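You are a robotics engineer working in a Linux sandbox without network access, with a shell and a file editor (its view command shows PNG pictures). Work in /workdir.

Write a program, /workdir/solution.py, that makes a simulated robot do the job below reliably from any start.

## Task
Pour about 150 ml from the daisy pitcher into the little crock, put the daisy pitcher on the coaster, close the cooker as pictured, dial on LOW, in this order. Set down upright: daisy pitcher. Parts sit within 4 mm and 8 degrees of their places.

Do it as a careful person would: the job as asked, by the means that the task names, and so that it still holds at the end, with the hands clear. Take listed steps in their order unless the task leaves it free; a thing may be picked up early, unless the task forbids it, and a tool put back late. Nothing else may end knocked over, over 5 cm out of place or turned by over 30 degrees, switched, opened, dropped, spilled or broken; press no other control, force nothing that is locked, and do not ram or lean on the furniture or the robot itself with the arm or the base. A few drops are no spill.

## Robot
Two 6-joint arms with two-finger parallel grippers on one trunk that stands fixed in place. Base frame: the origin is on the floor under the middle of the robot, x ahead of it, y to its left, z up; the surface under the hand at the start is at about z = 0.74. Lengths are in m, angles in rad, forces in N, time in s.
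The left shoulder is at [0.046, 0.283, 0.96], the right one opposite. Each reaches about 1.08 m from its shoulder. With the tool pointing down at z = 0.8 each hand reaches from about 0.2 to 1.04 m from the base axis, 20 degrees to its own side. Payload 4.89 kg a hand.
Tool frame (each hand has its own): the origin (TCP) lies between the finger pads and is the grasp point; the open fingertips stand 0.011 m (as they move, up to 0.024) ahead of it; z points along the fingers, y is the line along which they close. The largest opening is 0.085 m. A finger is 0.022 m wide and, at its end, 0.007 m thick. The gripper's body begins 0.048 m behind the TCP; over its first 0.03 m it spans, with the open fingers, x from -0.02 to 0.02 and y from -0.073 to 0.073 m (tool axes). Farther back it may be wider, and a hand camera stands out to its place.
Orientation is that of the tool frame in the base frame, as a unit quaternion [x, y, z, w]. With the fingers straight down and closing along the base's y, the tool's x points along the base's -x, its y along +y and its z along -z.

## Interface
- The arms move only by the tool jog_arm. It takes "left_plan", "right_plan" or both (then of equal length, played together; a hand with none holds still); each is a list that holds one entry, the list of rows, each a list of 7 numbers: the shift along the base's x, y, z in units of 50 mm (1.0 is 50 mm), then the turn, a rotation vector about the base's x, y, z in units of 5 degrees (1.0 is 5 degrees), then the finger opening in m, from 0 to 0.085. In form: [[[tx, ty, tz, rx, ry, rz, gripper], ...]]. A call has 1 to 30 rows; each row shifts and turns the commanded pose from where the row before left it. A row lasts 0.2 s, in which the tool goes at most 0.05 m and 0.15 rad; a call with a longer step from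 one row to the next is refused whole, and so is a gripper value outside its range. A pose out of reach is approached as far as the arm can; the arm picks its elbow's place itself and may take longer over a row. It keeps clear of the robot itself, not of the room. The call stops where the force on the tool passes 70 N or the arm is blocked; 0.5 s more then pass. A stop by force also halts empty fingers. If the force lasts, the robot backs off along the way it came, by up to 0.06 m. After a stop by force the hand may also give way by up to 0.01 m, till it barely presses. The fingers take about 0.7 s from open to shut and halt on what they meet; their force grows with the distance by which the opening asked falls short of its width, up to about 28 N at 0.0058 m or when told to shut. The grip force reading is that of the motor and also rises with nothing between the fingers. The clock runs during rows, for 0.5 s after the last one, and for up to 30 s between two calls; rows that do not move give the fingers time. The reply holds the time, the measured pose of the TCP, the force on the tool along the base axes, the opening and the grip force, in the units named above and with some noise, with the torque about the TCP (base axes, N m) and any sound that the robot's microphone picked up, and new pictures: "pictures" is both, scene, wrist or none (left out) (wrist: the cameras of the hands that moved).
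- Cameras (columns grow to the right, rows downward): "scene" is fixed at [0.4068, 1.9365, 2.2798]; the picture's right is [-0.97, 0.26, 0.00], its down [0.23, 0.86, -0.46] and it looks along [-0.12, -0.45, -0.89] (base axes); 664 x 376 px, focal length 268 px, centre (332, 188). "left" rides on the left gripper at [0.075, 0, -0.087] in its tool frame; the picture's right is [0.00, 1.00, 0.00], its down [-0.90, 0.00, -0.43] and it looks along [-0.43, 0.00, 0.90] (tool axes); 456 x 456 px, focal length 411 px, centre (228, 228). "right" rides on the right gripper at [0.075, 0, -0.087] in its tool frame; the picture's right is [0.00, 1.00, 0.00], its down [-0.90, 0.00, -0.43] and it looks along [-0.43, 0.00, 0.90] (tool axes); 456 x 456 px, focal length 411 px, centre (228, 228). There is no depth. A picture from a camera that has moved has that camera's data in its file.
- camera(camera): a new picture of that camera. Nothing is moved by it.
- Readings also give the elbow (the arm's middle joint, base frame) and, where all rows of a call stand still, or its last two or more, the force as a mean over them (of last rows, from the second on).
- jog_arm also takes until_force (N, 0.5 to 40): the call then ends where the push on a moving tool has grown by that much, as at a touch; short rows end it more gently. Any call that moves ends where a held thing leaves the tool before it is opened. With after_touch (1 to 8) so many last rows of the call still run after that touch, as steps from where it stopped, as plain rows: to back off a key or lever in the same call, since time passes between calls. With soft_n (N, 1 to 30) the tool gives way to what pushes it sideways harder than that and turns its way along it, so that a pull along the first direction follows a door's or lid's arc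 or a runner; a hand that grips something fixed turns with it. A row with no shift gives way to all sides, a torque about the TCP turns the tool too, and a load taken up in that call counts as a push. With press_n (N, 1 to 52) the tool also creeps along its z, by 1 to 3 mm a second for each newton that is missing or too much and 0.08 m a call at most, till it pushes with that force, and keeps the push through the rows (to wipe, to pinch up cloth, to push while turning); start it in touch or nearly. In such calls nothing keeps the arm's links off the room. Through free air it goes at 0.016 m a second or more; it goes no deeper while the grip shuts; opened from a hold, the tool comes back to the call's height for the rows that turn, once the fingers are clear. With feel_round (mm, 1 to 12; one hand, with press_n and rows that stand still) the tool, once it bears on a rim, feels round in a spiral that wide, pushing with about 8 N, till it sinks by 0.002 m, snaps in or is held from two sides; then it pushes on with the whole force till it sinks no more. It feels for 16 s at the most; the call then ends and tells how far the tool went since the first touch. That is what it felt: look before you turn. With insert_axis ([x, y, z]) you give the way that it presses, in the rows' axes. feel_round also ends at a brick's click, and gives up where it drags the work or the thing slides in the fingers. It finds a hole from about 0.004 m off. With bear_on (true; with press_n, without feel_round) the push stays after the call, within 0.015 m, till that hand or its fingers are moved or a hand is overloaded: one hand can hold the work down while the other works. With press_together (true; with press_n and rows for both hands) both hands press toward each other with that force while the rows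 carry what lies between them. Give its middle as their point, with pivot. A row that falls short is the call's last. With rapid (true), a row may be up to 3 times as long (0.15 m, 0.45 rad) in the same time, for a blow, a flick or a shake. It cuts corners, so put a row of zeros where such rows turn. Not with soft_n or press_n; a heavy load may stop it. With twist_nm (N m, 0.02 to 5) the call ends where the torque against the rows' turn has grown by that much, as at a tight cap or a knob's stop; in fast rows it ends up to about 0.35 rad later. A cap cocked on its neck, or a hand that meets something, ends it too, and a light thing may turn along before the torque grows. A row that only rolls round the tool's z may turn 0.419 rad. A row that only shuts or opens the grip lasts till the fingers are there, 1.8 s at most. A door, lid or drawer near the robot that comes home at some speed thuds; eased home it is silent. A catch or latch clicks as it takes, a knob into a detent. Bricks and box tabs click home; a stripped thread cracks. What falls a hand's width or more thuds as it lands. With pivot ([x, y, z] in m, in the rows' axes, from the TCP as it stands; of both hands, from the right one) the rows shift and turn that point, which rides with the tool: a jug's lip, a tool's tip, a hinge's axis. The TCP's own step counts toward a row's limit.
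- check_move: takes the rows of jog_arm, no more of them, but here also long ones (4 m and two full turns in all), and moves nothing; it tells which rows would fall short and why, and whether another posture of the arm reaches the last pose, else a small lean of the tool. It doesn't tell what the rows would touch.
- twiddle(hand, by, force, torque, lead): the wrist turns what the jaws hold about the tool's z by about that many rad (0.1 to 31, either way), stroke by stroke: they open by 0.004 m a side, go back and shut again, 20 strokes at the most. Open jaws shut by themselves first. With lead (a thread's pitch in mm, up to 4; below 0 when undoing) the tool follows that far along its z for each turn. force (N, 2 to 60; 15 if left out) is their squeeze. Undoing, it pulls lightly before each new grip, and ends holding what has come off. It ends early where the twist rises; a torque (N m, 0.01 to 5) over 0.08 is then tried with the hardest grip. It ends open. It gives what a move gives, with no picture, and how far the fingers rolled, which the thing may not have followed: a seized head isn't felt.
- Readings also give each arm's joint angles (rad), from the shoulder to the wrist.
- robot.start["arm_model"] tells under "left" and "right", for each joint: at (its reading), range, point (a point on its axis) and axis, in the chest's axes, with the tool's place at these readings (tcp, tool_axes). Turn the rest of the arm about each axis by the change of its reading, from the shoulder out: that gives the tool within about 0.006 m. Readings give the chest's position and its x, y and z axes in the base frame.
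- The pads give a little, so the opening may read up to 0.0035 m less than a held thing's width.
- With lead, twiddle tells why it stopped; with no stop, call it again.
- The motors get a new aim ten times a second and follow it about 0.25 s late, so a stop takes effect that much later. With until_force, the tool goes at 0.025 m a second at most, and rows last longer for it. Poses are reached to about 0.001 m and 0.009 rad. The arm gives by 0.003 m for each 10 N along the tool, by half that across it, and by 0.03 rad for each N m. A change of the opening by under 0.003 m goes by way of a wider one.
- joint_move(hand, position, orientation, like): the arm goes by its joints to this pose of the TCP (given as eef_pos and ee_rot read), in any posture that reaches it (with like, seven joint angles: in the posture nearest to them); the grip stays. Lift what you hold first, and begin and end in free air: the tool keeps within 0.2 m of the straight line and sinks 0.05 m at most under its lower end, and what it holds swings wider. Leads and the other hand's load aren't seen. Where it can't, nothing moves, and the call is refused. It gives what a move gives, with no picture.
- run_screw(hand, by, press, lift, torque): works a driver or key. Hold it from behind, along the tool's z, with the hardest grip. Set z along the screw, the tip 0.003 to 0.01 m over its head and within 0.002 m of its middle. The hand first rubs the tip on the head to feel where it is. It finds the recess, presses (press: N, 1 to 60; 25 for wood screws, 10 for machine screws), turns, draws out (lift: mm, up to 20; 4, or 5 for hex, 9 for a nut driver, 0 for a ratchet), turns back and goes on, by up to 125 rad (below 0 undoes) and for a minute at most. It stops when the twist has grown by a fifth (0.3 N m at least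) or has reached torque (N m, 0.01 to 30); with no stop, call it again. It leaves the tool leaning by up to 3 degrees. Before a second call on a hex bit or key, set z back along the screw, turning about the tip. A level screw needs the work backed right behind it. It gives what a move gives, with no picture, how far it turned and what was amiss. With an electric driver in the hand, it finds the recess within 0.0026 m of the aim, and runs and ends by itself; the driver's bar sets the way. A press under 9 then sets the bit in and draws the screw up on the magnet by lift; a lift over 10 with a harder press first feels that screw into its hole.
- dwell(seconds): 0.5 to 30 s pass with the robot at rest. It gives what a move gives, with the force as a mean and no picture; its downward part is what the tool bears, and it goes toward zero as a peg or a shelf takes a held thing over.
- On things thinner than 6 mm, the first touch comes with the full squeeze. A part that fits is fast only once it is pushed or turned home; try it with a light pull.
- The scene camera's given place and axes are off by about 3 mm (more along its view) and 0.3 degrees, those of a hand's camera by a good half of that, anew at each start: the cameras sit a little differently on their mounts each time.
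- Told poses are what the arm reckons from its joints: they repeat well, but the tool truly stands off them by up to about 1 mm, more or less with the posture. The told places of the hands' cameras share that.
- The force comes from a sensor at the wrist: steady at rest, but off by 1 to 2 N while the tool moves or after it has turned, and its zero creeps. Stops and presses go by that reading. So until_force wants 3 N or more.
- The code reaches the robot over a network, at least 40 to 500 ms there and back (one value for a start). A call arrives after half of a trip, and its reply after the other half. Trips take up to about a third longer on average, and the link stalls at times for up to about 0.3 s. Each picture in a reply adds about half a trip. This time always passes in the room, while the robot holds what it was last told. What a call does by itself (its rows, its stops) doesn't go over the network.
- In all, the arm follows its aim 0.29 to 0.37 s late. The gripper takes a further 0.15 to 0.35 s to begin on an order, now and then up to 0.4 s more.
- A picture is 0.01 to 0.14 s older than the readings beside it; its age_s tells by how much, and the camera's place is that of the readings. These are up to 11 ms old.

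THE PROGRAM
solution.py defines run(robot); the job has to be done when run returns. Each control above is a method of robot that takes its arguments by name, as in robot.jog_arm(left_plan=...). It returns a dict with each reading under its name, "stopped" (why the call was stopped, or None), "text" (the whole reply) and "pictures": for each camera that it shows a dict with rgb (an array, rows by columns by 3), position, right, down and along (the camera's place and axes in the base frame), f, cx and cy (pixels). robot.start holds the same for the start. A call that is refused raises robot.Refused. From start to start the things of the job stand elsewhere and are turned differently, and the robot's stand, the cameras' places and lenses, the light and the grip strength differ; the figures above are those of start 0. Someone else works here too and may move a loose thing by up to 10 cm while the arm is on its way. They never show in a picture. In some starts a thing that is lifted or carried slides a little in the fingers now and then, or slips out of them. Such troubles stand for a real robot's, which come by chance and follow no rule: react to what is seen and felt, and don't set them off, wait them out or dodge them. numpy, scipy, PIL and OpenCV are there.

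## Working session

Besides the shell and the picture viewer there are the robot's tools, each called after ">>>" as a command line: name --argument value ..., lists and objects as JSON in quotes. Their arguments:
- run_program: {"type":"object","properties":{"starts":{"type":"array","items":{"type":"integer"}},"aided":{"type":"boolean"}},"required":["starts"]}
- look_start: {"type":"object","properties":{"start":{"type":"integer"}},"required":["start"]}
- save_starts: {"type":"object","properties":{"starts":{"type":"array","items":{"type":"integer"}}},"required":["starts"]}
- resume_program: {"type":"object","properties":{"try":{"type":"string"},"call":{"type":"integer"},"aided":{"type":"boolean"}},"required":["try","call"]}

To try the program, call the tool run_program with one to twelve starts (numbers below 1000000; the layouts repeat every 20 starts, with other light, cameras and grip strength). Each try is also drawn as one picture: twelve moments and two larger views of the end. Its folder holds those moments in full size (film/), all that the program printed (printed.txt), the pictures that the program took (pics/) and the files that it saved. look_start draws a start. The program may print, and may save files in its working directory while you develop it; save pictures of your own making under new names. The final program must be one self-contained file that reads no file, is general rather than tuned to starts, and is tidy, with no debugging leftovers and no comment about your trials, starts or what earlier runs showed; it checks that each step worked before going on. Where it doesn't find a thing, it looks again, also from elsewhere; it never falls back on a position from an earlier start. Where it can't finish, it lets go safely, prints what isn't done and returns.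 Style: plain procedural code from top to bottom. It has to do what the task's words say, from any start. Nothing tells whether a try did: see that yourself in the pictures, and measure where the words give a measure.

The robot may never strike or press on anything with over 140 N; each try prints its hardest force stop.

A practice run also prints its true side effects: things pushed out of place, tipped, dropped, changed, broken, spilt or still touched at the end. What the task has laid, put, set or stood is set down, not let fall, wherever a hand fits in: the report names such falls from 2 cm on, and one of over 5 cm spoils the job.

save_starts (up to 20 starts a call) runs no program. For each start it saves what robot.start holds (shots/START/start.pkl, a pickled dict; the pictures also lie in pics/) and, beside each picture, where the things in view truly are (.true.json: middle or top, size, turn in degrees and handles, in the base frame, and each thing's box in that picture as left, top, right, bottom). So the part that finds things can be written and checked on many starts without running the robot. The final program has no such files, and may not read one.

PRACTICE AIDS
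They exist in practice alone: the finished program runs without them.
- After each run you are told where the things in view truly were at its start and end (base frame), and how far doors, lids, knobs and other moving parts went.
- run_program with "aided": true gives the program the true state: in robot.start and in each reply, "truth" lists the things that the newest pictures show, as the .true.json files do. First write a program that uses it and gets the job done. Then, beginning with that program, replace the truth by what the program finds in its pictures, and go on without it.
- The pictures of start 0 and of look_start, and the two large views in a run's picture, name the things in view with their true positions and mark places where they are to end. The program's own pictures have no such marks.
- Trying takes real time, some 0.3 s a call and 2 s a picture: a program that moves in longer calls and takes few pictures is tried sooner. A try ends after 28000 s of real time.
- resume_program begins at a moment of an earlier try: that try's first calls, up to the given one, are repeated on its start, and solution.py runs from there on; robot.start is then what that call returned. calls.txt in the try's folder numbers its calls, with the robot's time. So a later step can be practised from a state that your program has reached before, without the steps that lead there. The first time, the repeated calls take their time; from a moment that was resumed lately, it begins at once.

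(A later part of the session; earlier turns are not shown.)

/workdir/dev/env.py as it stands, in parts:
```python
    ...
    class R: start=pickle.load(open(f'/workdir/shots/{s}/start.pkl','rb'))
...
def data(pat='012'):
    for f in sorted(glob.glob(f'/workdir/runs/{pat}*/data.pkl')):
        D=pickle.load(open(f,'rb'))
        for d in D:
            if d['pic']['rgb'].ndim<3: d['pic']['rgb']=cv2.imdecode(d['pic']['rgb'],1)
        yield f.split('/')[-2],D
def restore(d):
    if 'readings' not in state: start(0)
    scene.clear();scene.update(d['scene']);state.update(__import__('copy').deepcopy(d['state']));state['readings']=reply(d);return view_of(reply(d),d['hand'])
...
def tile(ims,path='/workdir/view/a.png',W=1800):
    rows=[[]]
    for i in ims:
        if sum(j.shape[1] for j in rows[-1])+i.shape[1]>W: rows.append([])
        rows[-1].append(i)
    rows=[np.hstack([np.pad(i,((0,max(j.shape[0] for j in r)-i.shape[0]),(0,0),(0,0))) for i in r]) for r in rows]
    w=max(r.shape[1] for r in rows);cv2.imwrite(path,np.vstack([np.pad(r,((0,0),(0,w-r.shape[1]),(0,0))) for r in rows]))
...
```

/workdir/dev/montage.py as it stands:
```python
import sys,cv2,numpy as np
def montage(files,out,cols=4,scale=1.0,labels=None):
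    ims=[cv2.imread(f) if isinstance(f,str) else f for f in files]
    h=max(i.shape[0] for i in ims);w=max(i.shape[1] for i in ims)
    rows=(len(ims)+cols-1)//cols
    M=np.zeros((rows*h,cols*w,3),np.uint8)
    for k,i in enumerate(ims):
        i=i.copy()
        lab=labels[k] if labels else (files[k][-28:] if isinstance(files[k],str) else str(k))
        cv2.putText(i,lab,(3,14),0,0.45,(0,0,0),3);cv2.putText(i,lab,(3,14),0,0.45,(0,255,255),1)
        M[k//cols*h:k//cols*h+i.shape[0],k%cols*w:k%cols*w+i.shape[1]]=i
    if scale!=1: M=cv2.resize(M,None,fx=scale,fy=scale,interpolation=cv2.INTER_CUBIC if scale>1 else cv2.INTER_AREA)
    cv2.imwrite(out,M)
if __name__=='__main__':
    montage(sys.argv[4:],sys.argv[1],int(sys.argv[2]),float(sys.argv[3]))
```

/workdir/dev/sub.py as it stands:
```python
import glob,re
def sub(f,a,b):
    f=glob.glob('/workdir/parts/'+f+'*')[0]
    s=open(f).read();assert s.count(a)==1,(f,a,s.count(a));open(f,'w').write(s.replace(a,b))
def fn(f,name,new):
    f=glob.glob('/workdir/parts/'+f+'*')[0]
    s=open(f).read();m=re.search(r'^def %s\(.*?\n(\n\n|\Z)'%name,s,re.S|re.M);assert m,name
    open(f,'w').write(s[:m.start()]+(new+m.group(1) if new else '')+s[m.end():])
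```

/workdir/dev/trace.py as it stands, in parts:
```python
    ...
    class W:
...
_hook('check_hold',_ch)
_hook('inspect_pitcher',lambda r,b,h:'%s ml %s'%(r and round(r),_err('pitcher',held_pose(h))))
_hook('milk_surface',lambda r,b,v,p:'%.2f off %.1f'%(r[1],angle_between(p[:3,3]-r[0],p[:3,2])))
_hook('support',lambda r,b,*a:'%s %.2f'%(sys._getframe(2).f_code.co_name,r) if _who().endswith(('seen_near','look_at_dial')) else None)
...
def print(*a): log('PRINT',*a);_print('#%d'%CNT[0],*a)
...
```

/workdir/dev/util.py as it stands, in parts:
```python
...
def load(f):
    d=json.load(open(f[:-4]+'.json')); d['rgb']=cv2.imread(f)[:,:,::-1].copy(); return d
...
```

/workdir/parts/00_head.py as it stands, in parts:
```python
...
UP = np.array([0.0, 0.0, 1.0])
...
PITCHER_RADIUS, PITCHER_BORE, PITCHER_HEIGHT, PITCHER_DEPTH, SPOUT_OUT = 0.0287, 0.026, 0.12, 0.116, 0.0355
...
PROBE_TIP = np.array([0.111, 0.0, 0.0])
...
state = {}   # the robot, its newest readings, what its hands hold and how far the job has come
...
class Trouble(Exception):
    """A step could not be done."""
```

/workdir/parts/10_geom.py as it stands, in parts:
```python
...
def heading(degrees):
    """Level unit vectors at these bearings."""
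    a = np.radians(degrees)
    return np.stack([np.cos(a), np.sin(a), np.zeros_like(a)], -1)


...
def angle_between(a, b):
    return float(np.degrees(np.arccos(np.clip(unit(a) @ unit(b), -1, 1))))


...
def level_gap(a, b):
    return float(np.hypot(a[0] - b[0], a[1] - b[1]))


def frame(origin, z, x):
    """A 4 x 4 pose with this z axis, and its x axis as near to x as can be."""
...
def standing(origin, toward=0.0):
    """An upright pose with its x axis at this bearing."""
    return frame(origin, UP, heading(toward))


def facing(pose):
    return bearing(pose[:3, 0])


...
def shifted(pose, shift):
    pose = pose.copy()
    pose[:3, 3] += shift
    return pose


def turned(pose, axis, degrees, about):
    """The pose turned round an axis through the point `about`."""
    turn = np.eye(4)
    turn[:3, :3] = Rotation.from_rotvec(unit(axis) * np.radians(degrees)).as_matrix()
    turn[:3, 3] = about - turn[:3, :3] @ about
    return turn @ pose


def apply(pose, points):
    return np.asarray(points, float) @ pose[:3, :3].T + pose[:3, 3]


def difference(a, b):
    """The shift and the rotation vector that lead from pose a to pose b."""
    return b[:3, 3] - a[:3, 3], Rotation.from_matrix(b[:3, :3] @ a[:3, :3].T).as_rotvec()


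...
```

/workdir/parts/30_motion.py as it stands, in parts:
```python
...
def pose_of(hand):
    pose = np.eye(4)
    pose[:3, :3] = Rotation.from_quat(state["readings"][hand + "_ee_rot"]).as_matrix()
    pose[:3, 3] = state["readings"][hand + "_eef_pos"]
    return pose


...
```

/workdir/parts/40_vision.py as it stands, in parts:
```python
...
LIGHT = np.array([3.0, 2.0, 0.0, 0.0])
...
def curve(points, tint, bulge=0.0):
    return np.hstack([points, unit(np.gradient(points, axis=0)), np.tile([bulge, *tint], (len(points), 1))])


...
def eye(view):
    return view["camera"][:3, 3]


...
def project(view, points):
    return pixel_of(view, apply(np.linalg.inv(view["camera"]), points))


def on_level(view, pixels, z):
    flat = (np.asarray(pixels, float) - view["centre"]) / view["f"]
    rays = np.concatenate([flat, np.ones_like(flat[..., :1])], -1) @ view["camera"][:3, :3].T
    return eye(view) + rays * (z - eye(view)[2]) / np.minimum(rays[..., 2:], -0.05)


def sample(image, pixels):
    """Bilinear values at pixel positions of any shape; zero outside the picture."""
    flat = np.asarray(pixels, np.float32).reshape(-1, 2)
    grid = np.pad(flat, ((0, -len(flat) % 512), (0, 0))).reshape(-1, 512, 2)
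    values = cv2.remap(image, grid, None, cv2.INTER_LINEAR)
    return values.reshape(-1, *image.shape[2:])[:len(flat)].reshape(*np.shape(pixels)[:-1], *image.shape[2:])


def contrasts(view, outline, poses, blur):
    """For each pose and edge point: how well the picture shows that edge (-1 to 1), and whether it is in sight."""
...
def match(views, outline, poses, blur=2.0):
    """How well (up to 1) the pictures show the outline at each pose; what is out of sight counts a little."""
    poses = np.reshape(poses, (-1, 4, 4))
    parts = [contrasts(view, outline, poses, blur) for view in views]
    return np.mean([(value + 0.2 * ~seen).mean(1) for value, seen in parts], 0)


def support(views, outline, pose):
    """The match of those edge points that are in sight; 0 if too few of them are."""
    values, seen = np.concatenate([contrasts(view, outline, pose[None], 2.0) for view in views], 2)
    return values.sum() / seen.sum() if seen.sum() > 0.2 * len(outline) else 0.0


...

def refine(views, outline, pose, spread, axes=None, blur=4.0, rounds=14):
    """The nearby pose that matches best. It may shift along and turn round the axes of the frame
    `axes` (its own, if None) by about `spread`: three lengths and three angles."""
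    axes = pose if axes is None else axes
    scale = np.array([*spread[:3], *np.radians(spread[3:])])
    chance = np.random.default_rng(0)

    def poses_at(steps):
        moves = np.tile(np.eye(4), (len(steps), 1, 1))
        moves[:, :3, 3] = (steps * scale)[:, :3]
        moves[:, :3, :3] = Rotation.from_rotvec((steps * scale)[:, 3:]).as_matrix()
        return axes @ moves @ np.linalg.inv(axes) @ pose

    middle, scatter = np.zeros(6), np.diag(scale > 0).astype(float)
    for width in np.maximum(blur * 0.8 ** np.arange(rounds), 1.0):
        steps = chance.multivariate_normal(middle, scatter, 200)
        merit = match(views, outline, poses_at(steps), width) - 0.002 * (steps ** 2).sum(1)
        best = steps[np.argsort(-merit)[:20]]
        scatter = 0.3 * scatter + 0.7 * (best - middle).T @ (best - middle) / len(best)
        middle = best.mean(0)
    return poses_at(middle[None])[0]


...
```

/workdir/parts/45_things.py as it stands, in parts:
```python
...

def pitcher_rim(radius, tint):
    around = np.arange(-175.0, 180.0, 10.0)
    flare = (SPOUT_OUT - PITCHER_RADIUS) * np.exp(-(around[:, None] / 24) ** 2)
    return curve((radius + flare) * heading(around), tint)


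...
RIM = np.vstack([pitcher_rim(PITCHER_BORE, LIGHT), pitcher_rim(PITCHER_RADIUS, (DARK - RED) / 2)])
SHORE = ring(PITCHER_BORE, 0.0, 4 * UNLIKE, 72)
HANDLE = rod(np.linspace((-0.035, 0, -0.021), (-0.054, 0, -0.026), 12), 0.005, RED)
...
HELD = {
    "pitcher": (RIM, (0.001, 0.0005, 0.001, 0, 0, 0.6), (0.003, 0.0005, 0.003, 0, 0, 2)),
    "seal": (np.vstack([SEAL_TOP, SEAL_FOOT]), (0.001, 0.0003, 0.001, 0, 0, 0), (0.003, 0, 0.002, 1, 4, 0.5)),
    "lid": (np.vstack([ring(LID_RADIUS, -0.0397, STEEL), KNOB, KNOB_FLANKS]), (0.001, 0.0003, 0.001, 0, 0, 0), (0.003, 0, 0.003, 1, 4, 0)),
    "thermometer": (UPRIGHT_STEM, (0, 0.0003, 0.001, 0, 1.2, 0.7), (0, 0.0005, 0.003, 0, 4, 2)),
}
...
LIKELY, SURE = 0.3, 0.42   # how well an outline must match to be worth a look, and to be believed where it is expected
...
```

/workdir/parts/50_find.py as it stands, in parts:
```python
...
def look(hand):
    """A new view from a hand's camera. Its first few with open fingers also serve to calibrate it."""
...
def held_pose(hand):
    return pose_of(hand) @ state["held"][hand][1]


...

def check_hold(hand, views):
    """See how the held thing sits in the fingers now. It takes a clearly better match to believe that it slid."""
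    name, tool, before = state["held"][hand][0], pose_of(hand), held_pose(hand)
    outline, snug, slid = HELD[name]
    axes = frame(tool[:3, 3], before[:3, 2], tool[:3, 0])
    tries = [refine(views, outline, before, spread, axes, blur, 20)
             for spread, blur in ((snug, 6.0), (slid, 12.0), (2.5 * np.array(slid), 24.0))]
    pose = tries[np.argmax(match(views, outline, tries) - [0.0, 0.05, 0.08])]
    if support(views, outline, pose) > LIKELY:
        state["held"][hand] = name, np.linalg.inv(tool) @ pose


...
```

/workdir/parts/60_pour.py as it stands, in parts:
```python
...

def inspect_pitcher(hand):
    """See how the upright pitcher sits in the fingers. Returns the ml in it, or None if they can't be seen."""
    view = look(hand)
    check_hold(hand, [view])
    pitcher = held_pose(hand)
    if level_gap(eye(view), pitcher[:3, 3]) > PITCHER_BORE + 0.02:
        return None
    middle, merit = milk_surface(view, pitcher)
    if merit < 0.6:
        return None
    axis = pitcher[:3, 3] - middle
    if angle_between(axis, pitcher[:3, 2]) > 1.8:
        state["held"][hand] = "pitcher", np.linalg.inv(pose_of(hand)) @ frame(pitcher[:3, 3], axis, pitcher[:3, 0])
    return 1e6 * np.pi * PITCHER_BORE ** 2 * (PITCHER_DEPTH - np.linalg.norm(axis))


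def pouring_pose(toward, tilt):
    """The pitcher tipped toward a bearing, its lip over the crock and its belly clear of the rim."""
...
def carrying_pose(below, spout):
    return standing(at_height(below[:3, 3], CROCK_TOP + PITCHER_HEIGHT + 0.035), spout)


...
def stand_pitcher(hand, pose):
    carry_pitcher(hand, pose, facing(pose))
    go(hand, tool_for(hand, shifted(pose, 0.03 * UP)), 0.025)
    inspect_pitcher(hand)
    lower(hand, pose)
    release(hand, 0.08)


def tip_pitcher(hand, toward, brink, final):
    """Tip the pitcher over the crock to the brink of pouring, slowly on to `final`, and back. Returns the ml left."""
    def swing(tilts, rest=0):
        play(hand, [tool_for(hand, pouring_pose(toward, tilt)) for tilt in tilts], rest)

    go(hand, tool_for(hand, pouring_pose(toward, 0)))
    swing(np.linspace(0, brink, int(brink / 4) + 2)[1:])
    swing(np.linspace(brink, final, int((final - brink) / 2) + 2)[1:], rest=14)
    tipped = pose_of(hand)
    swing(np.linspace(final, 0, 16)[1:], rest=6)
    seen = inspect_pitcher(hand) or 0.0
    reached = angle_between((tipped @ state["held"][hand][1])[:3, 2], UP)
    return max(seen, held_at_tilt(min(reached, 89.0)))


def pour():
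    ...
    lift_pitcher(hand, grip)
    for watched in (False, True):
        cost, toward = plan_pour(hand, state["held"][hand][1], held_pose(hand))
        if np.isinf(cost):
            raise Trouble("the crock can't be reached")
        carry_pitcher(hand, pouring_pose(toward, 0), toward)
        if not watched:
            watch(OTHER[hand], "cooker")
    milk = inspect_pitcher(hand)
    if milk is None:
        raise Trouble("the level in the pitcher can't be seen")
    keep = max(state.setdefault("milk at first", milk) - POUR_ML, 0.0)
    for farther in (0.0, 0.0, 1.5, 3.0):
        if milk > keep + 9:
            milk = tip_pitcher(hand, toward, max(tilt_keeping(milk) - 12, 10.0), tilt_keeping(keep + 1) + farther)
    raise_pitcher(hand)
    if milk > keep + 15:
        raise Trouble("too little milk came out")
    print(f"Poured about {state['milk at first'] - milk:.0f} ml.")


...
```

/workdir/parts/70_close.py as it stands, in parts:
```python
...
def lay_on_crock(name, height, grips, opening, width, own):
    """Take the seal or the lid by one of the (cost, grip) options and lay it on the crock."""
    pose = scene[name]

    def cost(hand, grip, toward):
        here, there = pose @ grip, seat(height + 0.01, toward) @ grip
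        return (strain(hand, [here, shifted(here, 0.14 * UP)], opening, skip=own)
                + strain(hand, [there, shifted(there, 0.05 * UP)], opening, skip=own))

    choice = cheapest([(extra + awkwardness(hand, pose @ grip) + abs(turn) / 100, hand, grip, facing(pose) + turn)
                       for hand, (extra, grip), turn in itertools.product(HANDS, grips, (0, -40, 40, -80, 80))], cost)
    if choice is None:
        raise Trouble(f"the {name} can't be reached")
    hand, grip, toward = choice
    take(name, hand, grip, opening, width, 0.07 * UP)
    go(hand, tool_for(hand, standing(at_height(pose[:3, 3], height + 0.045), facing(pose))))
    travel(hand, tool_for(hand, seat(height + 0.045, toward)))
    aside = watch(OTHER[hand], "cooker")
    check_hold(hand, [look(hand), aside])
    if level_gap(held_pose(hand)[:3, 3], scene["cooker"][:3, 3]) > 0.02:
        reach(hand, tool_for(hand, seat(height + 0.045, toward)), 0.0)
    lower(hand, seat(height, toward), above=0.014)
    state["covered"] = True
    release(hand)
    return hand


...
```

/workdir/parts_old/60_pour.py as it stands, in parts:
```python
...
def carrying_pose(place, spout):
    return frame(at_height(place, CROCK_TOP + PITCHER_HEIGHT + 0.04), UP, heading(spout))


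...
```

```bash
cd /workdir && export OMP_NUM_THREADS=1 OPENBLAS_NUM_THREADS=1 && cat > /tmp/b.py <<'E'
exec(open('/workdir/dev/env.py').read())
V=pickle.load(open('/tmp/pv.pkl','rb'))
def rim(r,fl,w,tint,step=5.):
    around=np.arange(-180+step/2,180,step)
    return curve((r+fl*np.exp(-(around[:,None]/w)**2))*heading(around),tint)
G=[x for x in V if x[4].get('tilt',0)==0 and (x[0][-2:],x[1])!=('68',33)]
o=rim(.026,.0064,21,LIGHT/2);E=[]
A=np.arange(-179.,180,2)
for r,n,v,p,t,d in G:
    p=standing(p[:3,3],facing(p));ax=frame(p[:3,3],UP,v['tool'][:3,0])
    q=refine([v],o,p,(.001,.0005,.001,0,0,2),ax,8,18)
    if support([v],o,q)<.6: print('skip',r,n);continue
    dr=np.arange(-.0012,.0012,.00004);R=(.026+.0064*np.exp(-(A/21)**2))[:,None]+dr
    px=project(v,apply(q,R[...,None]*heading(A)[:,None]));c=sample(v['colours'],px)
    g=c[...,0];ok=(c[...,3].min(1)>.45)&(g[:,0]-g[:,-1]>.2)
    k=np.argmax(g<(g[:,:1]+g[:,-1:])/2,1);E.append((r,n,v,q,px[np.arange(len(A)),k][ok]))
def res(v,q,px,x,sh):
    P=q.copy();P[:3,3]+=x[:3]*1e-3;P[:3,:3]=P[:3,:3]@Rotation.from_rotvec(np.radians(x[3:])).as_matrix()
    w=dict(v,camera=np.linalg.inv(P)@v['camera']);L=on_level(w,px,0);a=np.degrees(np.arctan2(L[:,1],L[:,0]))
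    return a,1e3*np.hypot(L[:,0],L[:,1])-26-sh(a)
K=np.arange(0,61,5.);sh=lambda a:6.4*np.exp(-(a/21)**2)
for it in range(4):
    AA=[];RR=[]
    for r,n,v,q,px in E:
        s=least_squares(lambda x:res(v,q,px,np.r_[x[:3],0,0,x[3]],sh)[1],np.zeros(4),loss='soft_l1',f_scale=.05)
        a,e=res(v,q,px,np.r_[s.x[:3],0,0,s.x[3]],sh);AA+=list(abs(a));RR+=list(e+sh(a))
    AA=np.array(AA);RR=np.array(RR)
    f=least_squares(lambda x:x[0]*np.exp(-(AA/x[1])**2)-RR,[6.4,21],loss='soft_l1',f_scale=.05);sh=lambda a,x=f.x:x[0]*np.exp(-(a/x[1])**2)
    print(f.x,np.median(abs(f.fun)))
print(np.array([np.median((RR-sh(AA))[abs(AA-k)<2.5]) for k in np.arange(0,150,5)]).round(2))
for r,n,v,q,px in E:
    s=least_squares(lambda x:res(v,q,px,np.r_[x[:3],0,x[3:]],sh)[1],np.zeros(5),loss='soft_l1',f_scale=.05)
    print(r[-2:],n,'%.0f'%(1e3*level_gap(eye(v),q[:3,3])),s.x[3].round(1),end=' | ')
E
python3 /tmp/b.py
```

```text
skip 016_start66 33
[ 6.4906 19.5679] 0.03779946895007083
[ 6.4498 19.3786] 0.02741449262596036
[ 6.4283 19.2865] 0.023624473449672223
[ 6.4168 19.2368] 0.021772254368162713
[ 0.03 -0.   -0.   -0.02 -0.01 -0.    0.01  0.02  0.02  0.02  0.02  0.02  0.01  0.01 -0.    0.   -0.   -0.    0.    0.   -0.   -0.   -0.01 -0.   -0.   -0.    0.01  0.    0.    0.01]
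60 33 58 0.2 | 60 58 25 0.2 | 61 64 26 -0.4 | 62 69 26 -0.6 | 62 118 26 -0.9 | 65 39 26 0.1 | 63 37 31 -0.1 | 63 43 31 0.4 | 63 51 31 -0.4 | 64 35 20 -0.2 | 64 41 20 0.8 | 64 49 20 0.1 | 66 53 23 0.9 | 66 59 23 1.0 | 66 67 23 0.7 | 70 33 40 0.7 | 70 57 10 0.8 | 70 103 9 1.0 | 70 108 9 -2.1 | 70 116 9 0.9 | 75 54 21 -0.1 | 75 60 22 0.8 | 75 70 22 0.3 | 77 33 23 0.5 | 
```

```bash
cd /workdir && export OMP_NUM_THREADS=1 OPENBLAS_NUM_THREADS=1 && cat > /tmp/e.py <<'E'
exec(open('/workdir/dev/sub.py').read())
fn('45','pitcher_rim','''def pitcher_rim(radius, tint, step=10.0):
    around = np.arange(step / 2 - 180, 180, step)
    return curve((radius + 0.0064 * np.exp(-(around[:, None] / 19.2) ** 2)) * heading(around), tint)
''')
sub('45','SHORE = ring','MOUTH = pitcher_rim(PITCHER_BORE, LIGHT / 2, 4.0)\nSHORE = ring')
sub('45','''    "pitcher": (RIM, (0.001, 0.0005, 0.001, 0, 0, 0.6), (0.003, 0.0005, 0.003, 0, 0, 2)),''','''    "pitcher": (MOUTH, (0.001, 0.0005, 0.001, 0, 0, 1.5), (0.003, 0.0002, 0.004, 0, 4, 1)),''')
sub('40','blur=4.0, rounds=14):','blur=4.0, rounds=14, crowd=200):')
sub('40','scatter, 200)','scatter, crowd)')
fn('50','check_hold','''def check_hold(hand, views):
    """See how the held thing sits in the fingers now. It takes a clearly better match to believe that it slid."""
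    name, tool, before = state["held"][hand][0], pose_of(hand), held_pose(hand)
    outline, snug, slid = HELD[name]
    axes = frame(tool[:3, 3], before[:3, 2], tool[:3, 0])
    far = refine(views, outline, before, 2.5 * np.array(slid), axes, 10.0, 4, 2000)
    tries = [refine(views, outline, start, spread, axes, 6.0, 20) for start, spread in ((before, snug), (far, 0.5 * np.array(slid)))]
    pose = tries[np.argmax(match(views, outline, tries) - [0.0, 0.06])]
    if support(views, outline, pose) > LIKELY:
        state["held"][hand] = name, np.linalg.inv(tool) @ pose
''')
E
python3 /tmp/e.py; cat > dev/htest.py <<'E'
exec(open('/workdir/dev/env.py').read())
name=sys.argv[1];pat=sys.argv[2];rng=np.random.default_rng(1)
PT={'pitcher':(0,0,-.12),'seal':(0,0,0),'lid':(0,0,-.045),'thermometer':PROBE_TIP}[name]
for r,D in data(pat):
    for i,d in enumerate(D):
        h=d['hand']
        if h in d['state'].get('held',{}) and d['state']['held'][h][0]==name:
            vs=[restore(D[i-1])] if name!='pitcher' else []
            vs=[restore(d)]+vs;h0=state['held'][h];t=time.time();check_hold(h,vs);t=time.time()-t;p=held_pose(h);T=pose_of(h)
            out=[];ax=frame(T[:3,3],UP,T[:3,0] if name!='thermometer' else T[:3,2])
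            for dx,dz,a in eval(sys.argv[3]):
                q=turned(shifted(p,ax[:3,0]*dx/1e3+UP*dz/1e3),T[:3,1],a,T[:3,3]);state['held'][h]=name,np.linalg.inv(T)@q
                check_hold(h,vs);out.append(1e3*np.linalg.norm(apply(held_pose(h),PT)-apply(p,PT)))
            dd=difference(T@h0[1],p)
            print(r[-2:],d['n'],'sup %.2f'%support(vs,HELD[name][0],p),(1e3*dd[0]@ax[:3,:3]).round(1),np.degrees(dd[1]@ax[:3,:3]).round(1),d['truth'].get('daisy pitcher',{}).get('tilt') if name=='pitcher' else '',np.round(out).astype(int),'%.1fs'%t)
E
python3 dev/htest.py pitcher '01[56]' '[(0,25,0),(0,0,20),(0,0,-20),(8,15,10),(-10,0,0),(0,0,5),(0,6,0)]'
```

```text
60 33 sup 0.61 [-0.1 -0.2  2.1] [0.  0.  0.6] 0 [0 1 0 1 1 1 0] 0.3s
60 58 sup 0.86 [0.9 0.  0.2] [-0.  0. -0.] 0 [ 3  4 49  4 16 10  0] 0.3s
60 61 sup 0.78 [-1.6 -0.1  0.6] [0. 0. 0.] 34 [42  5 65 15 10 10  0] 0.3s
60 65 sup 0.71 [0.3 0.2 0.1] [-0.   0.  -1.6] 2 [ 4  5 54  2  9 10  0] 0.3s
60 73 sup 0.75 [0.3 0.2 0.2] [ 0.   0.  -1.5] 2 [ 2  1 39  1  2  2  0] 0.3s
61 35 sup 0.86 [0.3 0.1 0.8] [0.  0.  0.8] 1 [13  8 19  7 17 10  0] 0.3s
61 38 sup 0.73 [ 0.4 -0.  -0.1] [ 0.5 -0.2  0.8] 36 [25  5 20 21 15 10  0] 0.3s
61 42 sup 0.78 [ 0.3 -0.1  0.1] [-0.   0.   0.8] 1 [ 3  5 20  5 20 10  0] 0.3s
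61 46 sup 0.68 [-0.   0.  -0.1] [0.  0.  2.6] 12 [14 39  7 20 10 10  0] 0.3s
61 64 sup 0.75 [0.1 0.1 0.7] [ 0.  -0.   0.2] 0 [ 7  2 50  3 20 10  0] 0.3s
61 72 sup 0.75 [ 0.3 -0.1  0.1] [ 0.  -0.   0.3] 1 [ 3  2 37  1 13 10  0] 0.3s
62 36 sup 0.84 [ 0.7 -0.1  0.2] [0.  0.  0.2] 1 [ 4  6  1  5  3 10  0] 0.3s
62 39 sup 0.82 [ 0.3 -0.1 -0.1] [ 0.3 -0.1  0.4] 35 [45  1 34 15 15 10  0] 0.3s
62 43 sup 0.76 [ 0.4 -0.2  0.1] [ 0.  -0.   1.8] 2 [ 1  1  3  1  1 10  0] 0.3s
62 47 sup 0.77 [ 0.3 -0.1  0.1] [-0.  -0.   0.6] 1 [ 3  1 19  4  7 10  0] 0.3s
62 69 sup 0.77 [ 0.5 -0.1  0.6] [ 0.  -0.   0.5] 0 [ 3  6  0  7  2 10  0] 0.3s
62 73 sup 0.78 [ 0.4 -0.1  0.1] [0.  0.  1.3] 2 [ 0  1 20  4  4 10  0] 0.3s
62 93 sup 0.76 [-0.3  0.   0.6] [0.  0.  0.3] 1 [ 2  6  1  5  1 10  0] 0.3s
62 97 sup 0.78 [ 0.4 -0.1  0.1] [0.  0.  0.7] 2 [ 2  1 14  1  2 10  0] 0.3s
62 118 sup 0.79 [ 0.4 -0.1  0.2] [-0.   0.   0.5] 0 [ 3  5 31  3 12 10  0] 0.3s
62 121 sup 0.68 [ 0.5 -0.1 -0. ] [0.9 0.  0.5] 67 [33  8 33 13 25 11  4] 0.3s
62 124 sup 0.77 [ 0.6  0.1 -0.5] [-0.  -0.   0.4] 5 [ 9  8 22  5 15  9  0] 0.3s
62 128 sup 0.82 [ 0.3 -0.   0. ] [-0.   0.  -0.1] 5 [ 8  6 37  4 29  9  0] 0.3s
62 151 sup 0.78 [ 0.6 -0.2  1.5] [-0.  -0.  -0.2] 1 [ 3  3 25  3  8 10  0] 0.3s
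62 155 sup 0.82 [ 0.4  0.  -0.1] [ 0.  -0.  -0.4] 3 [ 7  1 33  2 19 10  0] 0.3s
65 39 sup 0.86 [ 0.4 -0.   0.3] [ 0. -0.  0.] 0 [ 3  2 35  4 25 10  0] 0.3s
65 42 sup 0.76 [ 0.2 -0.1 -0.2] [ 0.2 -0.   0.3] 37 [20  2 35  7  0  8  0] 0.3s
65 46 sup 0.72 [ 0.4  0.  -0. ] [-0.  -0.   1.3] 4 [10  6 35  6 22 12  0] 0.3s
65 54 sup 0.75 [ 0.3 -0.  -0.1] [-0.  -0.   1.4] 3 [ 6  2 22  1 14 10  0] 0.3s
63 37 sup 0.84 [ 0.2 -0.2  0.6] [-0.  -0.  -0.1] 0 [ 1  2 42  3  6 10  0] 0.3s
63 43 sup 0.74 [0.4 0.  0.1] [-0.  -0.   0.5] 0 [ 3  3 40  3  7 10  0] 0.3s
63 51 sup 0.71 [0.2 0.  0.1] [-0.  -0.   1.4] 0 [ 2  3 22  3  2 10  0] 0.3s
64 35 sup 0.87 [ 0.8 -0.1  1.3] [ 0.   0.  -0.1] 0 [ 9  6 26  6 25 10  0] 0.3s
64 41 sup 0.81 [ 0.5  0.  -0.1] [-0.   0.  -1.5] 0 [10  6 25  5 22 10  0] 0.3s
64 49 sup 0.79 [ 0.3  0.  -0.2] [-0.   0.  -1.8] 0 [ 1  6 28  6 20 10  0] 0.3s
66 33 sup 0.61 [1.3 0.1 0. ] [ 0.  -0.   0.9] 0 [2 3 0 2 1 3 0] 0.3s
66 53 sup 0.88 [ 0.8 -0.2 -0.5] [ 0. -0.  0.] 0 [ 1  5 11  5  4 10  0] 0.3s
66 59 sup 0.77 [ 0.3 -0.1 -0.1] [0.  0.  0.2] 0 [ 1  1 14  3  4 10  0] 0.3s
66 67 sup 0.79 [ 0.3 -0.1  0.1] [ 0.  -0.   0.3] 0 [ 1  4 22  4  7 10  0] 0.2s
67 37 sup 0.87 [-0.2  0.1 -2.1] [-0.  -0.   2.9] 1 [ 0  3 43  4  2 10  0] 0.3s
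67 43 sup 0.77 [ 0.5 -0.1 -0.6] [0.  0.  1.1] 5 [ 7 10 33 10  5 10  0] 0.2s
67 48 sup 0.79 [0.  0.1 0.2] [-0.   0.   0.9] 2 [ 2  5 31  6  2 10  0] 0.3s
67 58 sup 0.75 [ 0.3 -0.1  0. ] [ 0.  -0.   1.1] 2 [ 5  6  0  7  4 10  0] 0.3s
68 33 sup 0.86 [  1.6   0.2 -22.9] [-0.  -1.1 -0.3] 0 [ 0  0  3  1  2 10  0] 0.3s
68 39 sup 0.71 [ 0.3 -0.1 -0.5] [-0.  -0.  -1.5] 4 [ 6  7  4  8  7 10  0] 0.3s
68 47 sup 0.63 [ 0.2 -0.   0.2] [-0. -0. -2.] 4 [ 9  8  7  9  7 10  0] 0.3s
70 33 sup 0.76 [-0.8  0.2  0.1] [ 0.   0.  -0.7] 0 [ 1  2  0  2  1 11  0] 0.3s
70 57 sup 0.87 [ 0.4  0.1 -0.1] [ 0.  -0.   0.3] 0 [ 5  8 17  7 14 10  0] 0.3s
70 63 sup 0.76 [-13.8   0.1  -4.5] [ -0.1 -17.6  -1.7] 18 [ 1  4  5  4  1 11  0] 0.3s
70 68 sup 0.75 [-10.6  -0.   -3.2] [ -0.  -17.   -0.8] 17 [ 1  3  6  4  2 11  0] 0.3s
70 73 sup 0.78 [-10.3   0.   -3.2] [  0.  -13.7  -1.1] 17 [ 6  9 33  9  0 11  0] 0.3s
70 78 sup 0.78 [-10.1   0.1  -2.6] [  0.1 -14.9  -0.9] 16 [ 1  5 22  5  0 11  0] 0.3s
70 83 sup 0.78 [-10.1   0.1  -2.8] [  0.  -13.9  -0.6] 17 [ 6  8 49  8  1 11  0] 0.3s
70 103 sup 0.83 [1.1 0.2 0.4] [-0.  -0.  -0.7] 0 [11 11 13  8 13 10  0] 0.3s
70 108 sup 0.78 [ 0.2  0.  -0. ] [ 0.  -0.  -0.3] 0 [ 1 13 14 13 11 10  0] 0.3s
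70 116 sup 0.76 [ 0.3 -0.  -0.1] [-0.   0.   0.2] 0 [ 9  7 14 11 11 10  0] 0.3s
75 33 sup 0.93 [-2.1 -0.   3.2] [ 0.   0.  -0.3] 1 [ 1  2  7  5  8 10  0] 0.3s
75 54 sup 0.89 [ 0.6 -0.3 -1.4] [-0.  0.  0.] 0 [ 3  7 39  7 21 10  0] 0.3s
75 60 sup 0.81 [ 0.3 -0.1 -0.2] [ 0.  -0.   0.8] 0 [ 4  4 39  4 14 10  0] 0.3s
75 70 sup 0.79 [ 0.2 -0.  -0.2] [0.  0.  1.6] 0 [ 1  5 24  5 16 10  0] 0.3s
77 33 sup 0.87 [0.5 0.1 1.2] [-0.  0. -0.] 0 [ 4  8 20  7 14 10  0] 0.3s
77 39 sup 0.78 [ 0.5 -0.  -0.3] [ 0.  -0.   0.1] 1 [ 6  2 22  4 14 10  0] 0.3s
77 47 sup 0.72 [ 0.4 -0.  -0.2] [0.  0.  0.2] 1 [ 5  4 24  4 22 10  0] 0.3s
```

```bash
cd /workdir && export OMP_NUM_THREADS=1 OPENBLAS_NUM_THREADS=1 && cat > /tmp/e.py <<'E'
exec(open('/workdir/dev/sub.py').read())
fn('45','pitcher_rim','''def spout_flare(around):
    return 0.0064 * np.exp(-(around / 19.2) ** 2)


def pitcher_rim(radius, tint, step=10.0):
    around = np.arange(step / 2 - 180, 180, step)
    return curve((radius + spout_flare(around[:, None])) * heading(around), tint)
''')
fn('60','milk_surface','''def trace_mouth(view, rough, before):
    """The held pitcher's exact pose, from the inner edge of its rim, which shows about where `rough` has it.
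    Since it was at `before`, it has more likely swung between the fingertips than shifted sideways."""
    pixels = project(view, apply(rough, MOUTH[:, None, :3] * np.linspace(0.94, 1.06, 80)[:, None]))
    red, _, _, mask = np.moveaxis(sample(view["colours"], pixels), -1, 0)
    crossing = np.argmax(red < (red[:, :1] + red[:, -1:]) / 2, 1)
    found = pixels[np.arange(len(pixels)), crossing][(mask.min(1) > 0.4) & (red[:, 0] > red[:, -1] + 0.2)]
    if len(found) < len(pixels) / 3:
        raise Trouble("the pitcher's rim can't be seen")
    axes = frame(view["tool"][:3, 3] - 0.013 * before[:3, 2], before[:3, 2], view["tool"][:3, 0])

    def moved(step):
        return stepped(before, axes, [step * [0.001, 0.001, 0.001, 0, 0.02, 0.02]])[0]

    def misses(step):
        x, y, _ = on_level(dict(view, camera=np.linalg.inv(moved(step)) @ view["camera"]), found, 0.0).T
        return np.append(1000 * (np.hypot(x, y) - PITCHER_BORE - spout_flare(np.degrees(np.arctan2(y, x)))), PRIOR * step[0])

    return moved(least_squares(misses, np.zeros(6), loss="soft_l1", f_scale=0.05).x)
''')
sub('10','def apply(','''def stepped(pose, axes, steps):
    """The pose moved by each of the steps: a shift and a rotation vector in the frame `axes`."""
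    moves = np.tile(np.eye(4), (len(steps), 1, 1))
    moves[:, :3, 3] = np.asarray(steps)[:, :3]
    moves[:, :3, :3] = Rotation.from_rotvec(np.asarray(steps)[:, 3:]).as_matrix()
    return axes @ moves @ np.linalg.inv(axes) @ pose


def apply(''')
sub('40','''
    def poses_at(steps):
        moves = np.tile(np.eye(4), (len(steps), 1, 1))
        moves[:, :3, 3] = (steps * scale)[:, :3]
        moves[:, :3, :3] = Rotation.from_rotvec((steps * scale)[:, 3:]).as_matrix()
        return axes @ moves @ np.linalg.inv(axes) @ pose

''','')
sub('40','poses_at(steps), width','stepped(pose, axes, steps * scale), width')
sub('40','poses_at(middle[None])[0]','stepped(pose, axes, [middle * scale])[0]')
E
cp -r parts /tmp/parts_016b; python3 /tmp/e.py; cat > /tmp/b.py <<'E'
exec(open('/workdir/dev/env.py').read())
V=pickle.load(open('/tmp/pv.pkl','rb'));W=[]
for r,n,v,p,t,d in V:
    restore(d);check_hold(d['hand'],[v]);W.append(held_pose(d['hand']))
for PRIOR in (0.001,.05):
  out=[]
  for (r,n,v,p,t,d),rough in zip(V,W):
    if 'prev' not in dir() or prev[0]!=r or not np.allclose(prev[1],d['state']['taken from']): ih=np.linalg.inv(v['tool'])@p
    q=trace_mouth(v,rough,v['tool']@ih);prev=r,d['state']['taken from'];ih=np.linalg.inv(v['tool'])@q
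    e=(apply(q,(-.0175,0,-.06))-t['centre'])@q[:3,0]
    out.append('%s.%d %.1f/%d'%(r[-2:],n,angle_between(q[:3,2],UP),t['tilt']))
  print(PRIOR,' | '.join(out))
E
python3 /tmp/b.py
```

```text
0.001 60.33 0.4/0 | 60.58 0.8/0 | 60.61 34.2/34 | 60.65 2.7/2 | 60.73 2.8/2 | 61.35 0.7/1 | 61.38 35.8/36 | 61.42 0.1/1 | 61.46 13.5/12 | 61.64 0.1/0 | 61.72 1.1/1 | 62.36 0.5/1 | 62.39 35.7/35 | 62.43 2.1/2 | 62.47 1.3/1 | 62.69 0.5/0 | 62.73 1.7/2 | 62.93 0.8/1 | 62.97 1.9/2 | 62.118 0.2/0 | 62.121 66.2/67 | 62.124 5.3/5 | 62.128 4.3/5 | 62.151 0.4/1 | 62.155 2.7/3 | 65.39 0.2/0 | 65.42 37.6/37 | 65.46 4.2/4 | 65.54 3.0/3 | 63.37 0.1/0 | 63.43 0.3/0 | 63.51 0.3/0 | 64.35 0.2/0 | 64.41 0.7/0 | 64.49 0.2/0 | 66.33 1.0/0 | 66.53 1.1/0 | 66.59 0.1/0 | 66.67 0.3/0 | 67.37 0.8/1 | 67.43 5.3/5 | 67.48 2.3/2 | 67.58 2.1/2 | 68.33 0.5/0 | 68.39 3.4/4 | 68.47 4.1/4 | 70.33 0.5/0 | 70.57 0.5/0 | 70.63 17.7/18 | 70.68 20.2/17 | 70.73 16.4/17 | 70.78 14.5/16 | 70.83 16.2/17 | 70.103 1.0/0 | 70.108 2.3/0 | 70.116 0.2/0 | 75.33 0.5/1 | 75.54 0.3/0 | 75.60 0.2/0 | 75.70 0.1/0 | 77.33 0.2/0 | 77.39 1.6/1 | 77.47 1.1/1
0.05 60.33 0.4/0 | 60.58 0.9/0 | 60.61 34.2/34 | 60.65 2.7/2 | 60.73 2.8/2 | 61.35 0.7/1 | 61.38 35.8/36 | 61.42 0.1/1 | 61.46 13.5/12 | 61.64 0.1/0 | 61.72 1.1/1 | 62.36 0.6/1 | 62.39 35.7/35 | 62.43 2.1/2 | 62.47 1.3/1 | 62.69 0.5/0 | 62.73 1.6/2 | 62.93 0.8/1 | 62.97 1.8/2 | 62.118 0.2/0 | 62.121 66.2/67 | 62.124 5.3/5 | 62.128 4.3/5 | 62.151 0.5/1 | 62.155 2.7/3 | 65.39 0.2/0 | 65.42 37.5/37 | 65.46 4.2/4 | 65.54 3.0/3 | 63.37 0.1/0 | 63.43 0.3/0 | 63.51 0.3/0 | 64.35 0.1/0 | 64.41 0.6/0 | 64.49 0.1/0 | 66.33 0.9/0 | 66.53 1.1/0 | 66.59 0.1/0 | 66.67 0.3/0 | 67.37 0.8/1 | 67.43 5.2/5 | 67.48 2.3/2 | 67.58 2.1/2 | 68.33 0.5/0 | 68.39 3.4/4 | 68.47 4.1/4 | 70.33 0.5/0 | 70.57 0.5/0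 | 70.63 17.7/18 | 70.68 20.1/17 | 70.73 16.5/17 | 70.78 14.6/16 | 70.83 16.2/17 | 70.103 1.1/0 | 70.108 2.1/0 | 70.116 0.3/0 | 75.33 0.6/1 | 75.54 0.3/0 | 75.60 0.2/0 | 75.70 0.1/0 | 77.33 0.2/0 | 77.39 1.5/1 | 77.47 1.1/1
```

```bash
cd /workdir && export OMP_NUM_THREADS=1 OPENBLAS_NUM_THREADS=1 && cat > /tmp/e.py <<'E'
exec(open('/workdir/dev/sub.py').read())
fn('60','trace_mouth','''def trace_mouth(view, rough, before):
    """The held pitcher's exact pose, nearest to `before`, from the inner edge of its rim, which shows about where `rough` has it."""
    pixels = project(view, apply(rough, MOUTH[:, None, :3] * np.linspace(1.06, 0.94, 80)[:, None]))
    red, _, _, mask = np.moveaxis(sample(view["colours"], pixels), -1, 0)
    slope = ndimage.gaussian_filter1d(red, 4.0, order=1, mode="nearest")
    found = pixels[np.arange(len(pixels)), slope.argmax(1)][(mask.min(1) > 0.4) & (red[:, -1] > red[:, 0] + 0.2)]
    if len(found) < len(pixels) / 3:
        return None
    axes = frame(before[:3, 3], before[:3, 2], view["tool"][:3, 0])

    def moved(step):
        return stepped(before, axes, [step * [0.001, 0.001, 0.001, 0, 0.02, 0.02]])[0]

    def misses(step):
        x, y, _ = on_level(dict(view, camera=np.linalg.inv(moved(step)) @ view["camera"]), found, 0.0).T
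        return 1000 * (np.hypot(x, y) - PITCHER_BORE - spout_flare(np.degrees(np.arctan2(y, x))))

    step = np.zeros(6)
    for loss in ("soft_l1", "cauchy"):
        step = least_squares(misses, step, loss=loss, f_scale=0.04).x
    return moved(step) if np.median(np.abs(misses(step))) < 0.1 else None


def milk_in(view, pitcher):
    """The ml in the upright pitcher, from where the milk meets its wall; None if that can't be seen."""
    mouth = np.zeros(view["colours"].shape[:2], np.float32)
    cv2.fillPoly(mouth, [np.int32(project(view, apply(pitcher, 0.97 * MOUTH[:, :3])))], 1.0)
    view = dict(view, colours=np.dstack([np.sqrt(view["colours"][..., :3]), mouth]))
    depths, slants = np.reshape(np.meshgrid(np.arange(0.01, PITCHER_DEPTH - 0.003, 0.0005), np.linspace(-0.04, 0.04, 21)), (2, -1, 1))
    poses = np.tile(np.eye(4), (len(depths), 1, 1))
    poses[:, :3, 3] = pitcher[:3, 3] - depths * (pitcher[:3, 2] + slants * np.cross(view["tool"][:3, 1], UP))
    values, seen = contrasts(view, SHORE, poses, 1.5)
    merit = values.sum(1) / (seen.sum(1) + 8)
    state["merit"] = merit.max()
    return 1e6 * np.pi * PITCHER_BORE ** 2 * (PITCHER_DEPTH - depths[np.argmax(merit), 0]) if merit.max() > LIKELY else None
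''')
E
python3 /tmp/e.py; cat > /tmp/b.py <<'E'
exec(open('/workdir/dev/env.py').read())
V=pickle.load(open('/tmp/pv.pkl','rb'));W=[]
out=[]
for r,n,v,p,t,d in V:
    restore(d);check_hold(d['hand'],[v]);rough=held_pose(d['hand'])
    q=trace_mouth(v,rough,p)
    if q is None: out.append('%s.%d NONE'%(r[-2:],n));continue
    m=milk_in(v,q)
    out.append('%s.%d %.1f/%d %s %.2f'%(r[-2:],n,angle_between(q[:3,2],UP),t['tilt'],m and round(m),state['merit']))
print(' | '.join(out))
E
python3 /tmp/b.py
```

```text
60.33 0.1/0 177 0.65 | 60.58 0.4/0 179 0.76 | 60.61 34.1/34 187 0.52 | 60.65 2.4/2 7 0.60 | 60.73 2.3/2 7 0.55 | 61.35 0.8/1 182 0.85 | 61.38 36.0/36 187 0.43 | 61.42 0.8/1 15 0.77 | 61.46 12.6/12 10 0.57 | 61.64 0.1/0 28 0.72 | 61.72 0.8/1 24 0.74 | 62.36 0.6/1 181 0.78 | 62.39 35.4/35 190 0.46 | 62.43 2.1/2 28 0.72 | 62.47 0.1/1 36 0.59 | 62.69 0.3/0 19 0.81 | 62.73 1.0/2 19 0.74 | 62.93 0.4/1 28 0.80 | 62.97 1.5/2 19 0.76 | 62.118 0.1/0 18 0.74 | 62.121 66.2/67 15 0.49 | 62.124 5.2/5 8 0.76 | 62.128 4.7/5 13 0.72 | 62.151 0.8/1 7 0.69 | 62.155 3.0/3 7 0.69 | 65.39 0.2/0 181 0.75 | 65.42 37.1/37 186 0.55 | 65.46 4.1/4 10 0.73 | 65.54 3.2/3 19 0.88 | 63.37 0.1/0 181 0.73 | 63.43 0.3/0 27 0.71 | 63.51 0.1/0 31 0.78 | 64.35 0.4/0 181 0.76 | 64.41 0.1/0 30 0.79 | 64.49 0.3/0 32 0.78 | 66.33 0.2/0 178 0.60 | 66.53 0.7/0 181 0.81 | 66.59 0.3/0 20 0.78 | 66.67 0.6/0 23 0.81 | 67.37 0.7/1 182 0.79 | 67.43 4.7/5 30 0.78 | 67.48 1.9/2 10 0.70 | 67.58 1.8/2 23 0.78 | 68.33 0.2/0 182 0.79 | 68.39 3.3/4 20 0.80 | 68.47 3.7/4 21 0.77 | 70.33 0.4/0 181 0.75 | 70.57 0.6/0 181 0.86 | 70.63 18.2/18 134 0.79 | 70.68 17.0/17 133 0.78 | 70.73 16.8/17 135 0.78 | 70.78 15.9/16 114 0.78 | 70.83 16.3/17 128 0.79 | 70.103 0.5/0 116 0.79 | 70.108 0.7/0 7 0.84 | 70.116 0.5/0 25 0.70 | 75.33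 0.4/1 181 0.83 | 75.54 0.3/0 179 0.81 | 75.60 0.1/0 28 0.74 | 75.70 0.1/0 30 0.77 | 77.33 0.5/0 181 0.82 | 77.39 0.8/1 7 0.78 | 77.47 1.1/1 31 0.79
```

```bash
cd /workdir && export OMP_NUM_THREADS=1 OPENBLAS_NUM_THREADS=1 && cat > /tmp/e.py <<'E'
exec(open('/workdir/dev/sub.py').read())
sub('60','''    state["merit"] = merit.max()\n''','')
fn('60','inspect_pitcher','''def inspect_pitcher(hand):
    """See how the pitcher sits in the fingers. Returns the ml in it, or None if they can't be seen."""
    view, before = look(hand), held_pose(hand)
    check_hold(hand, [view])
    pitcher = trace_mouth(view, held_pose(hand), before)
    if pitcher is None:
        return None
    state["held"][hand] = "pitcher", np.linalg.inv(pose_of(hand)) @ pitcher
    return milk_in(view, pitcher)


def measure_milk(hand):
    milk = inspect_pitcher(hand) or inspect_pitcher(hand)
    if milk is None:
        raise Trouble("the level in the pitcher can't be seen")
    return milk
''')
sub('60','seen = inspect_pitcher(hand) or 0.0','seen = measure_milk(hand)')
sub('60','''    milk = inspect_pitcher(hand)
    if milk is None:
        raise Trouble("the level in the pitcher can't be seen")
    keep''','''    milk = measure_milk(hand)
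    keep''')
sub('60','''        if milk > keep + 9:
            milk = tip''','''        if milk < keep + 9:
            break
        if np.linalg.norm(difference(np.linalg.inv(grip), state["held"][hand][1])[0]) > 0.01:
            raise Trouble("the pitcher has slid in the fingers")
        milk = tip''')
sub('60','shifted(pose, 0.03 * UP)), 0.025)','shifted(pose, 0.04 * UP)), 0.025)')
sub('60','PITCHER_HEIGHT + 0.035','PITCHER_HEIGHT + 0.04')
E
python3 /tmp/e.py
(python3 dev/htest.py thermometer '016' '[(0,10,0),(0,0,20),(0,0,-20),(6,6,10),(-8,0,0),(0,0,5),(0,0,-35),(0,0,35)]' > /tmp/t1; python3 dev/htest.py lid '016' '[(0,12,0),(0,0,20),(0,0,-20),(6,6,10),(-8,0,0),(0,0,5),(0,5,0)]' >> /tmp/t1) & python3 dev/htest.py seal '016' '[(0,4,0),(0,0,20),(0,0,-20),(6,3,10),(-8,0,0),(0,0,5)]'; wait; cat /tmp/t1
```

```text
63 70 sup 0.49 [0.6 0.2 0.9] [0. 0. 0.]  [1 1 0 0 2 0] 1.4s
64 71 sup 0.42 [1.1 0.2 1.8] [0. 0. 0.]  [1 0 0 0 4 0] 1.4s
66 87 sup 0.28 [0. 0. 0.] [0. 0. 0.]  [4 1 2 1 1 2] 1.3s
67 78 sup 0.51 [-0.1  0.1  1.6] [-0.  0. -0.]  [1 0 0 0 2 0] 1.3s
68 66 sup 0.46 [0.6 0.1 1.1] [0. 0. 0.]  [1 2 2 2 1 2] 1.3s
70 134 sup 0.46 [0.8 0.3 1.2] [-0.  0.  0.]  [1 0 0 0 0 0] 1.3s
75 93 sup 0.38 [ 0.7 -0.2  0.8] [-0.  0. -0.]  [2 0 3 3 3 3] 1.3s
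77 67 sup 0.47 [1.3 0.2 1.7] [-0.  0. -0.]  [1 0 0 0 0 0] 1.3s
63 140 sup 0.95 [-0.3  0.   0.2] [ 0.4 -0.9 -0. ]  [10  1 47  7  1  1 68  1] 0.4s
64 140 sup 0.87 [-0.8 -0.2  0. ] [ 0.5 -0.  -0. ]  [10  0  0  7  0  0 77  1] 0.3s
66 190 sup 0.95 [1.7 0.  0.2] [ 0.5 -0.8  0. ]  [10 22 49  7 24  0 69  0] 0.4s
67 153 sup 0.93 [-0.5  0.   0.2] [ 0.1 -1.1 -0. ]  [10  0  0  7  0  0  0  0] 0.4s
68 135 sup 0.90 [-0.8  0.3  0.4] [-0.2 -2.  -0. ]  [10  0  0  8  0  0 96  0] 0.4s
70 222 sup 0.92 [ 0.7 -0.   0.2] [ 0.5 -1.   0. ]  [10  0  0  7  0  0 38  1] 0.4s
77 158 sup 0.83 [-0.  -0.1  0.2] [-0.4 -0.9 -0. ]  [10  0 10  7  1  0 70  0] 0.4s
63 90 sup 0.47 [0.2 0.1 0.9] [ 0.  0. -0.]  [0 0 0 0 0 0 3] 0.8s
64 91 sup 0.47 [-1.1 -0.1  0.2] [ 0. -0.  0.]  [1 4 0 1 0 0 0] 0.7s
66 117 sup 0.47 [-0.4 -0.1 -2.5] [ 0. -0. -0.]  [4 1 4 4 0 4 0] 0.7s
67 101 sup 0.55 [ 0.7 -0.4 -0.6] [-0. -0. -0.]  [1 1 1 1 1 1 1] 0.7s
68 87 sup 0.45 [ 0.1  0.1 -1.1] [ 0. -0.  0.]  [1 1 1 1 1 1 4] 0.6s
70 157 sup 0.44 [-0.5  0.  -2. ] [ 0. -0. -0.]  [6 1 1 2 1 1 3] 0.7s
75 114 sup 0.49 [-0.1 -0.2  0.5] [-0. -0. -0.]  [0 0 0 0 0 0 1] 0.7s
77 87 sup 0.37 [-0.2 -0.  -1.1] [0. 0. 0.]  [12  6  6 16  3  5  4] 0.7s
```

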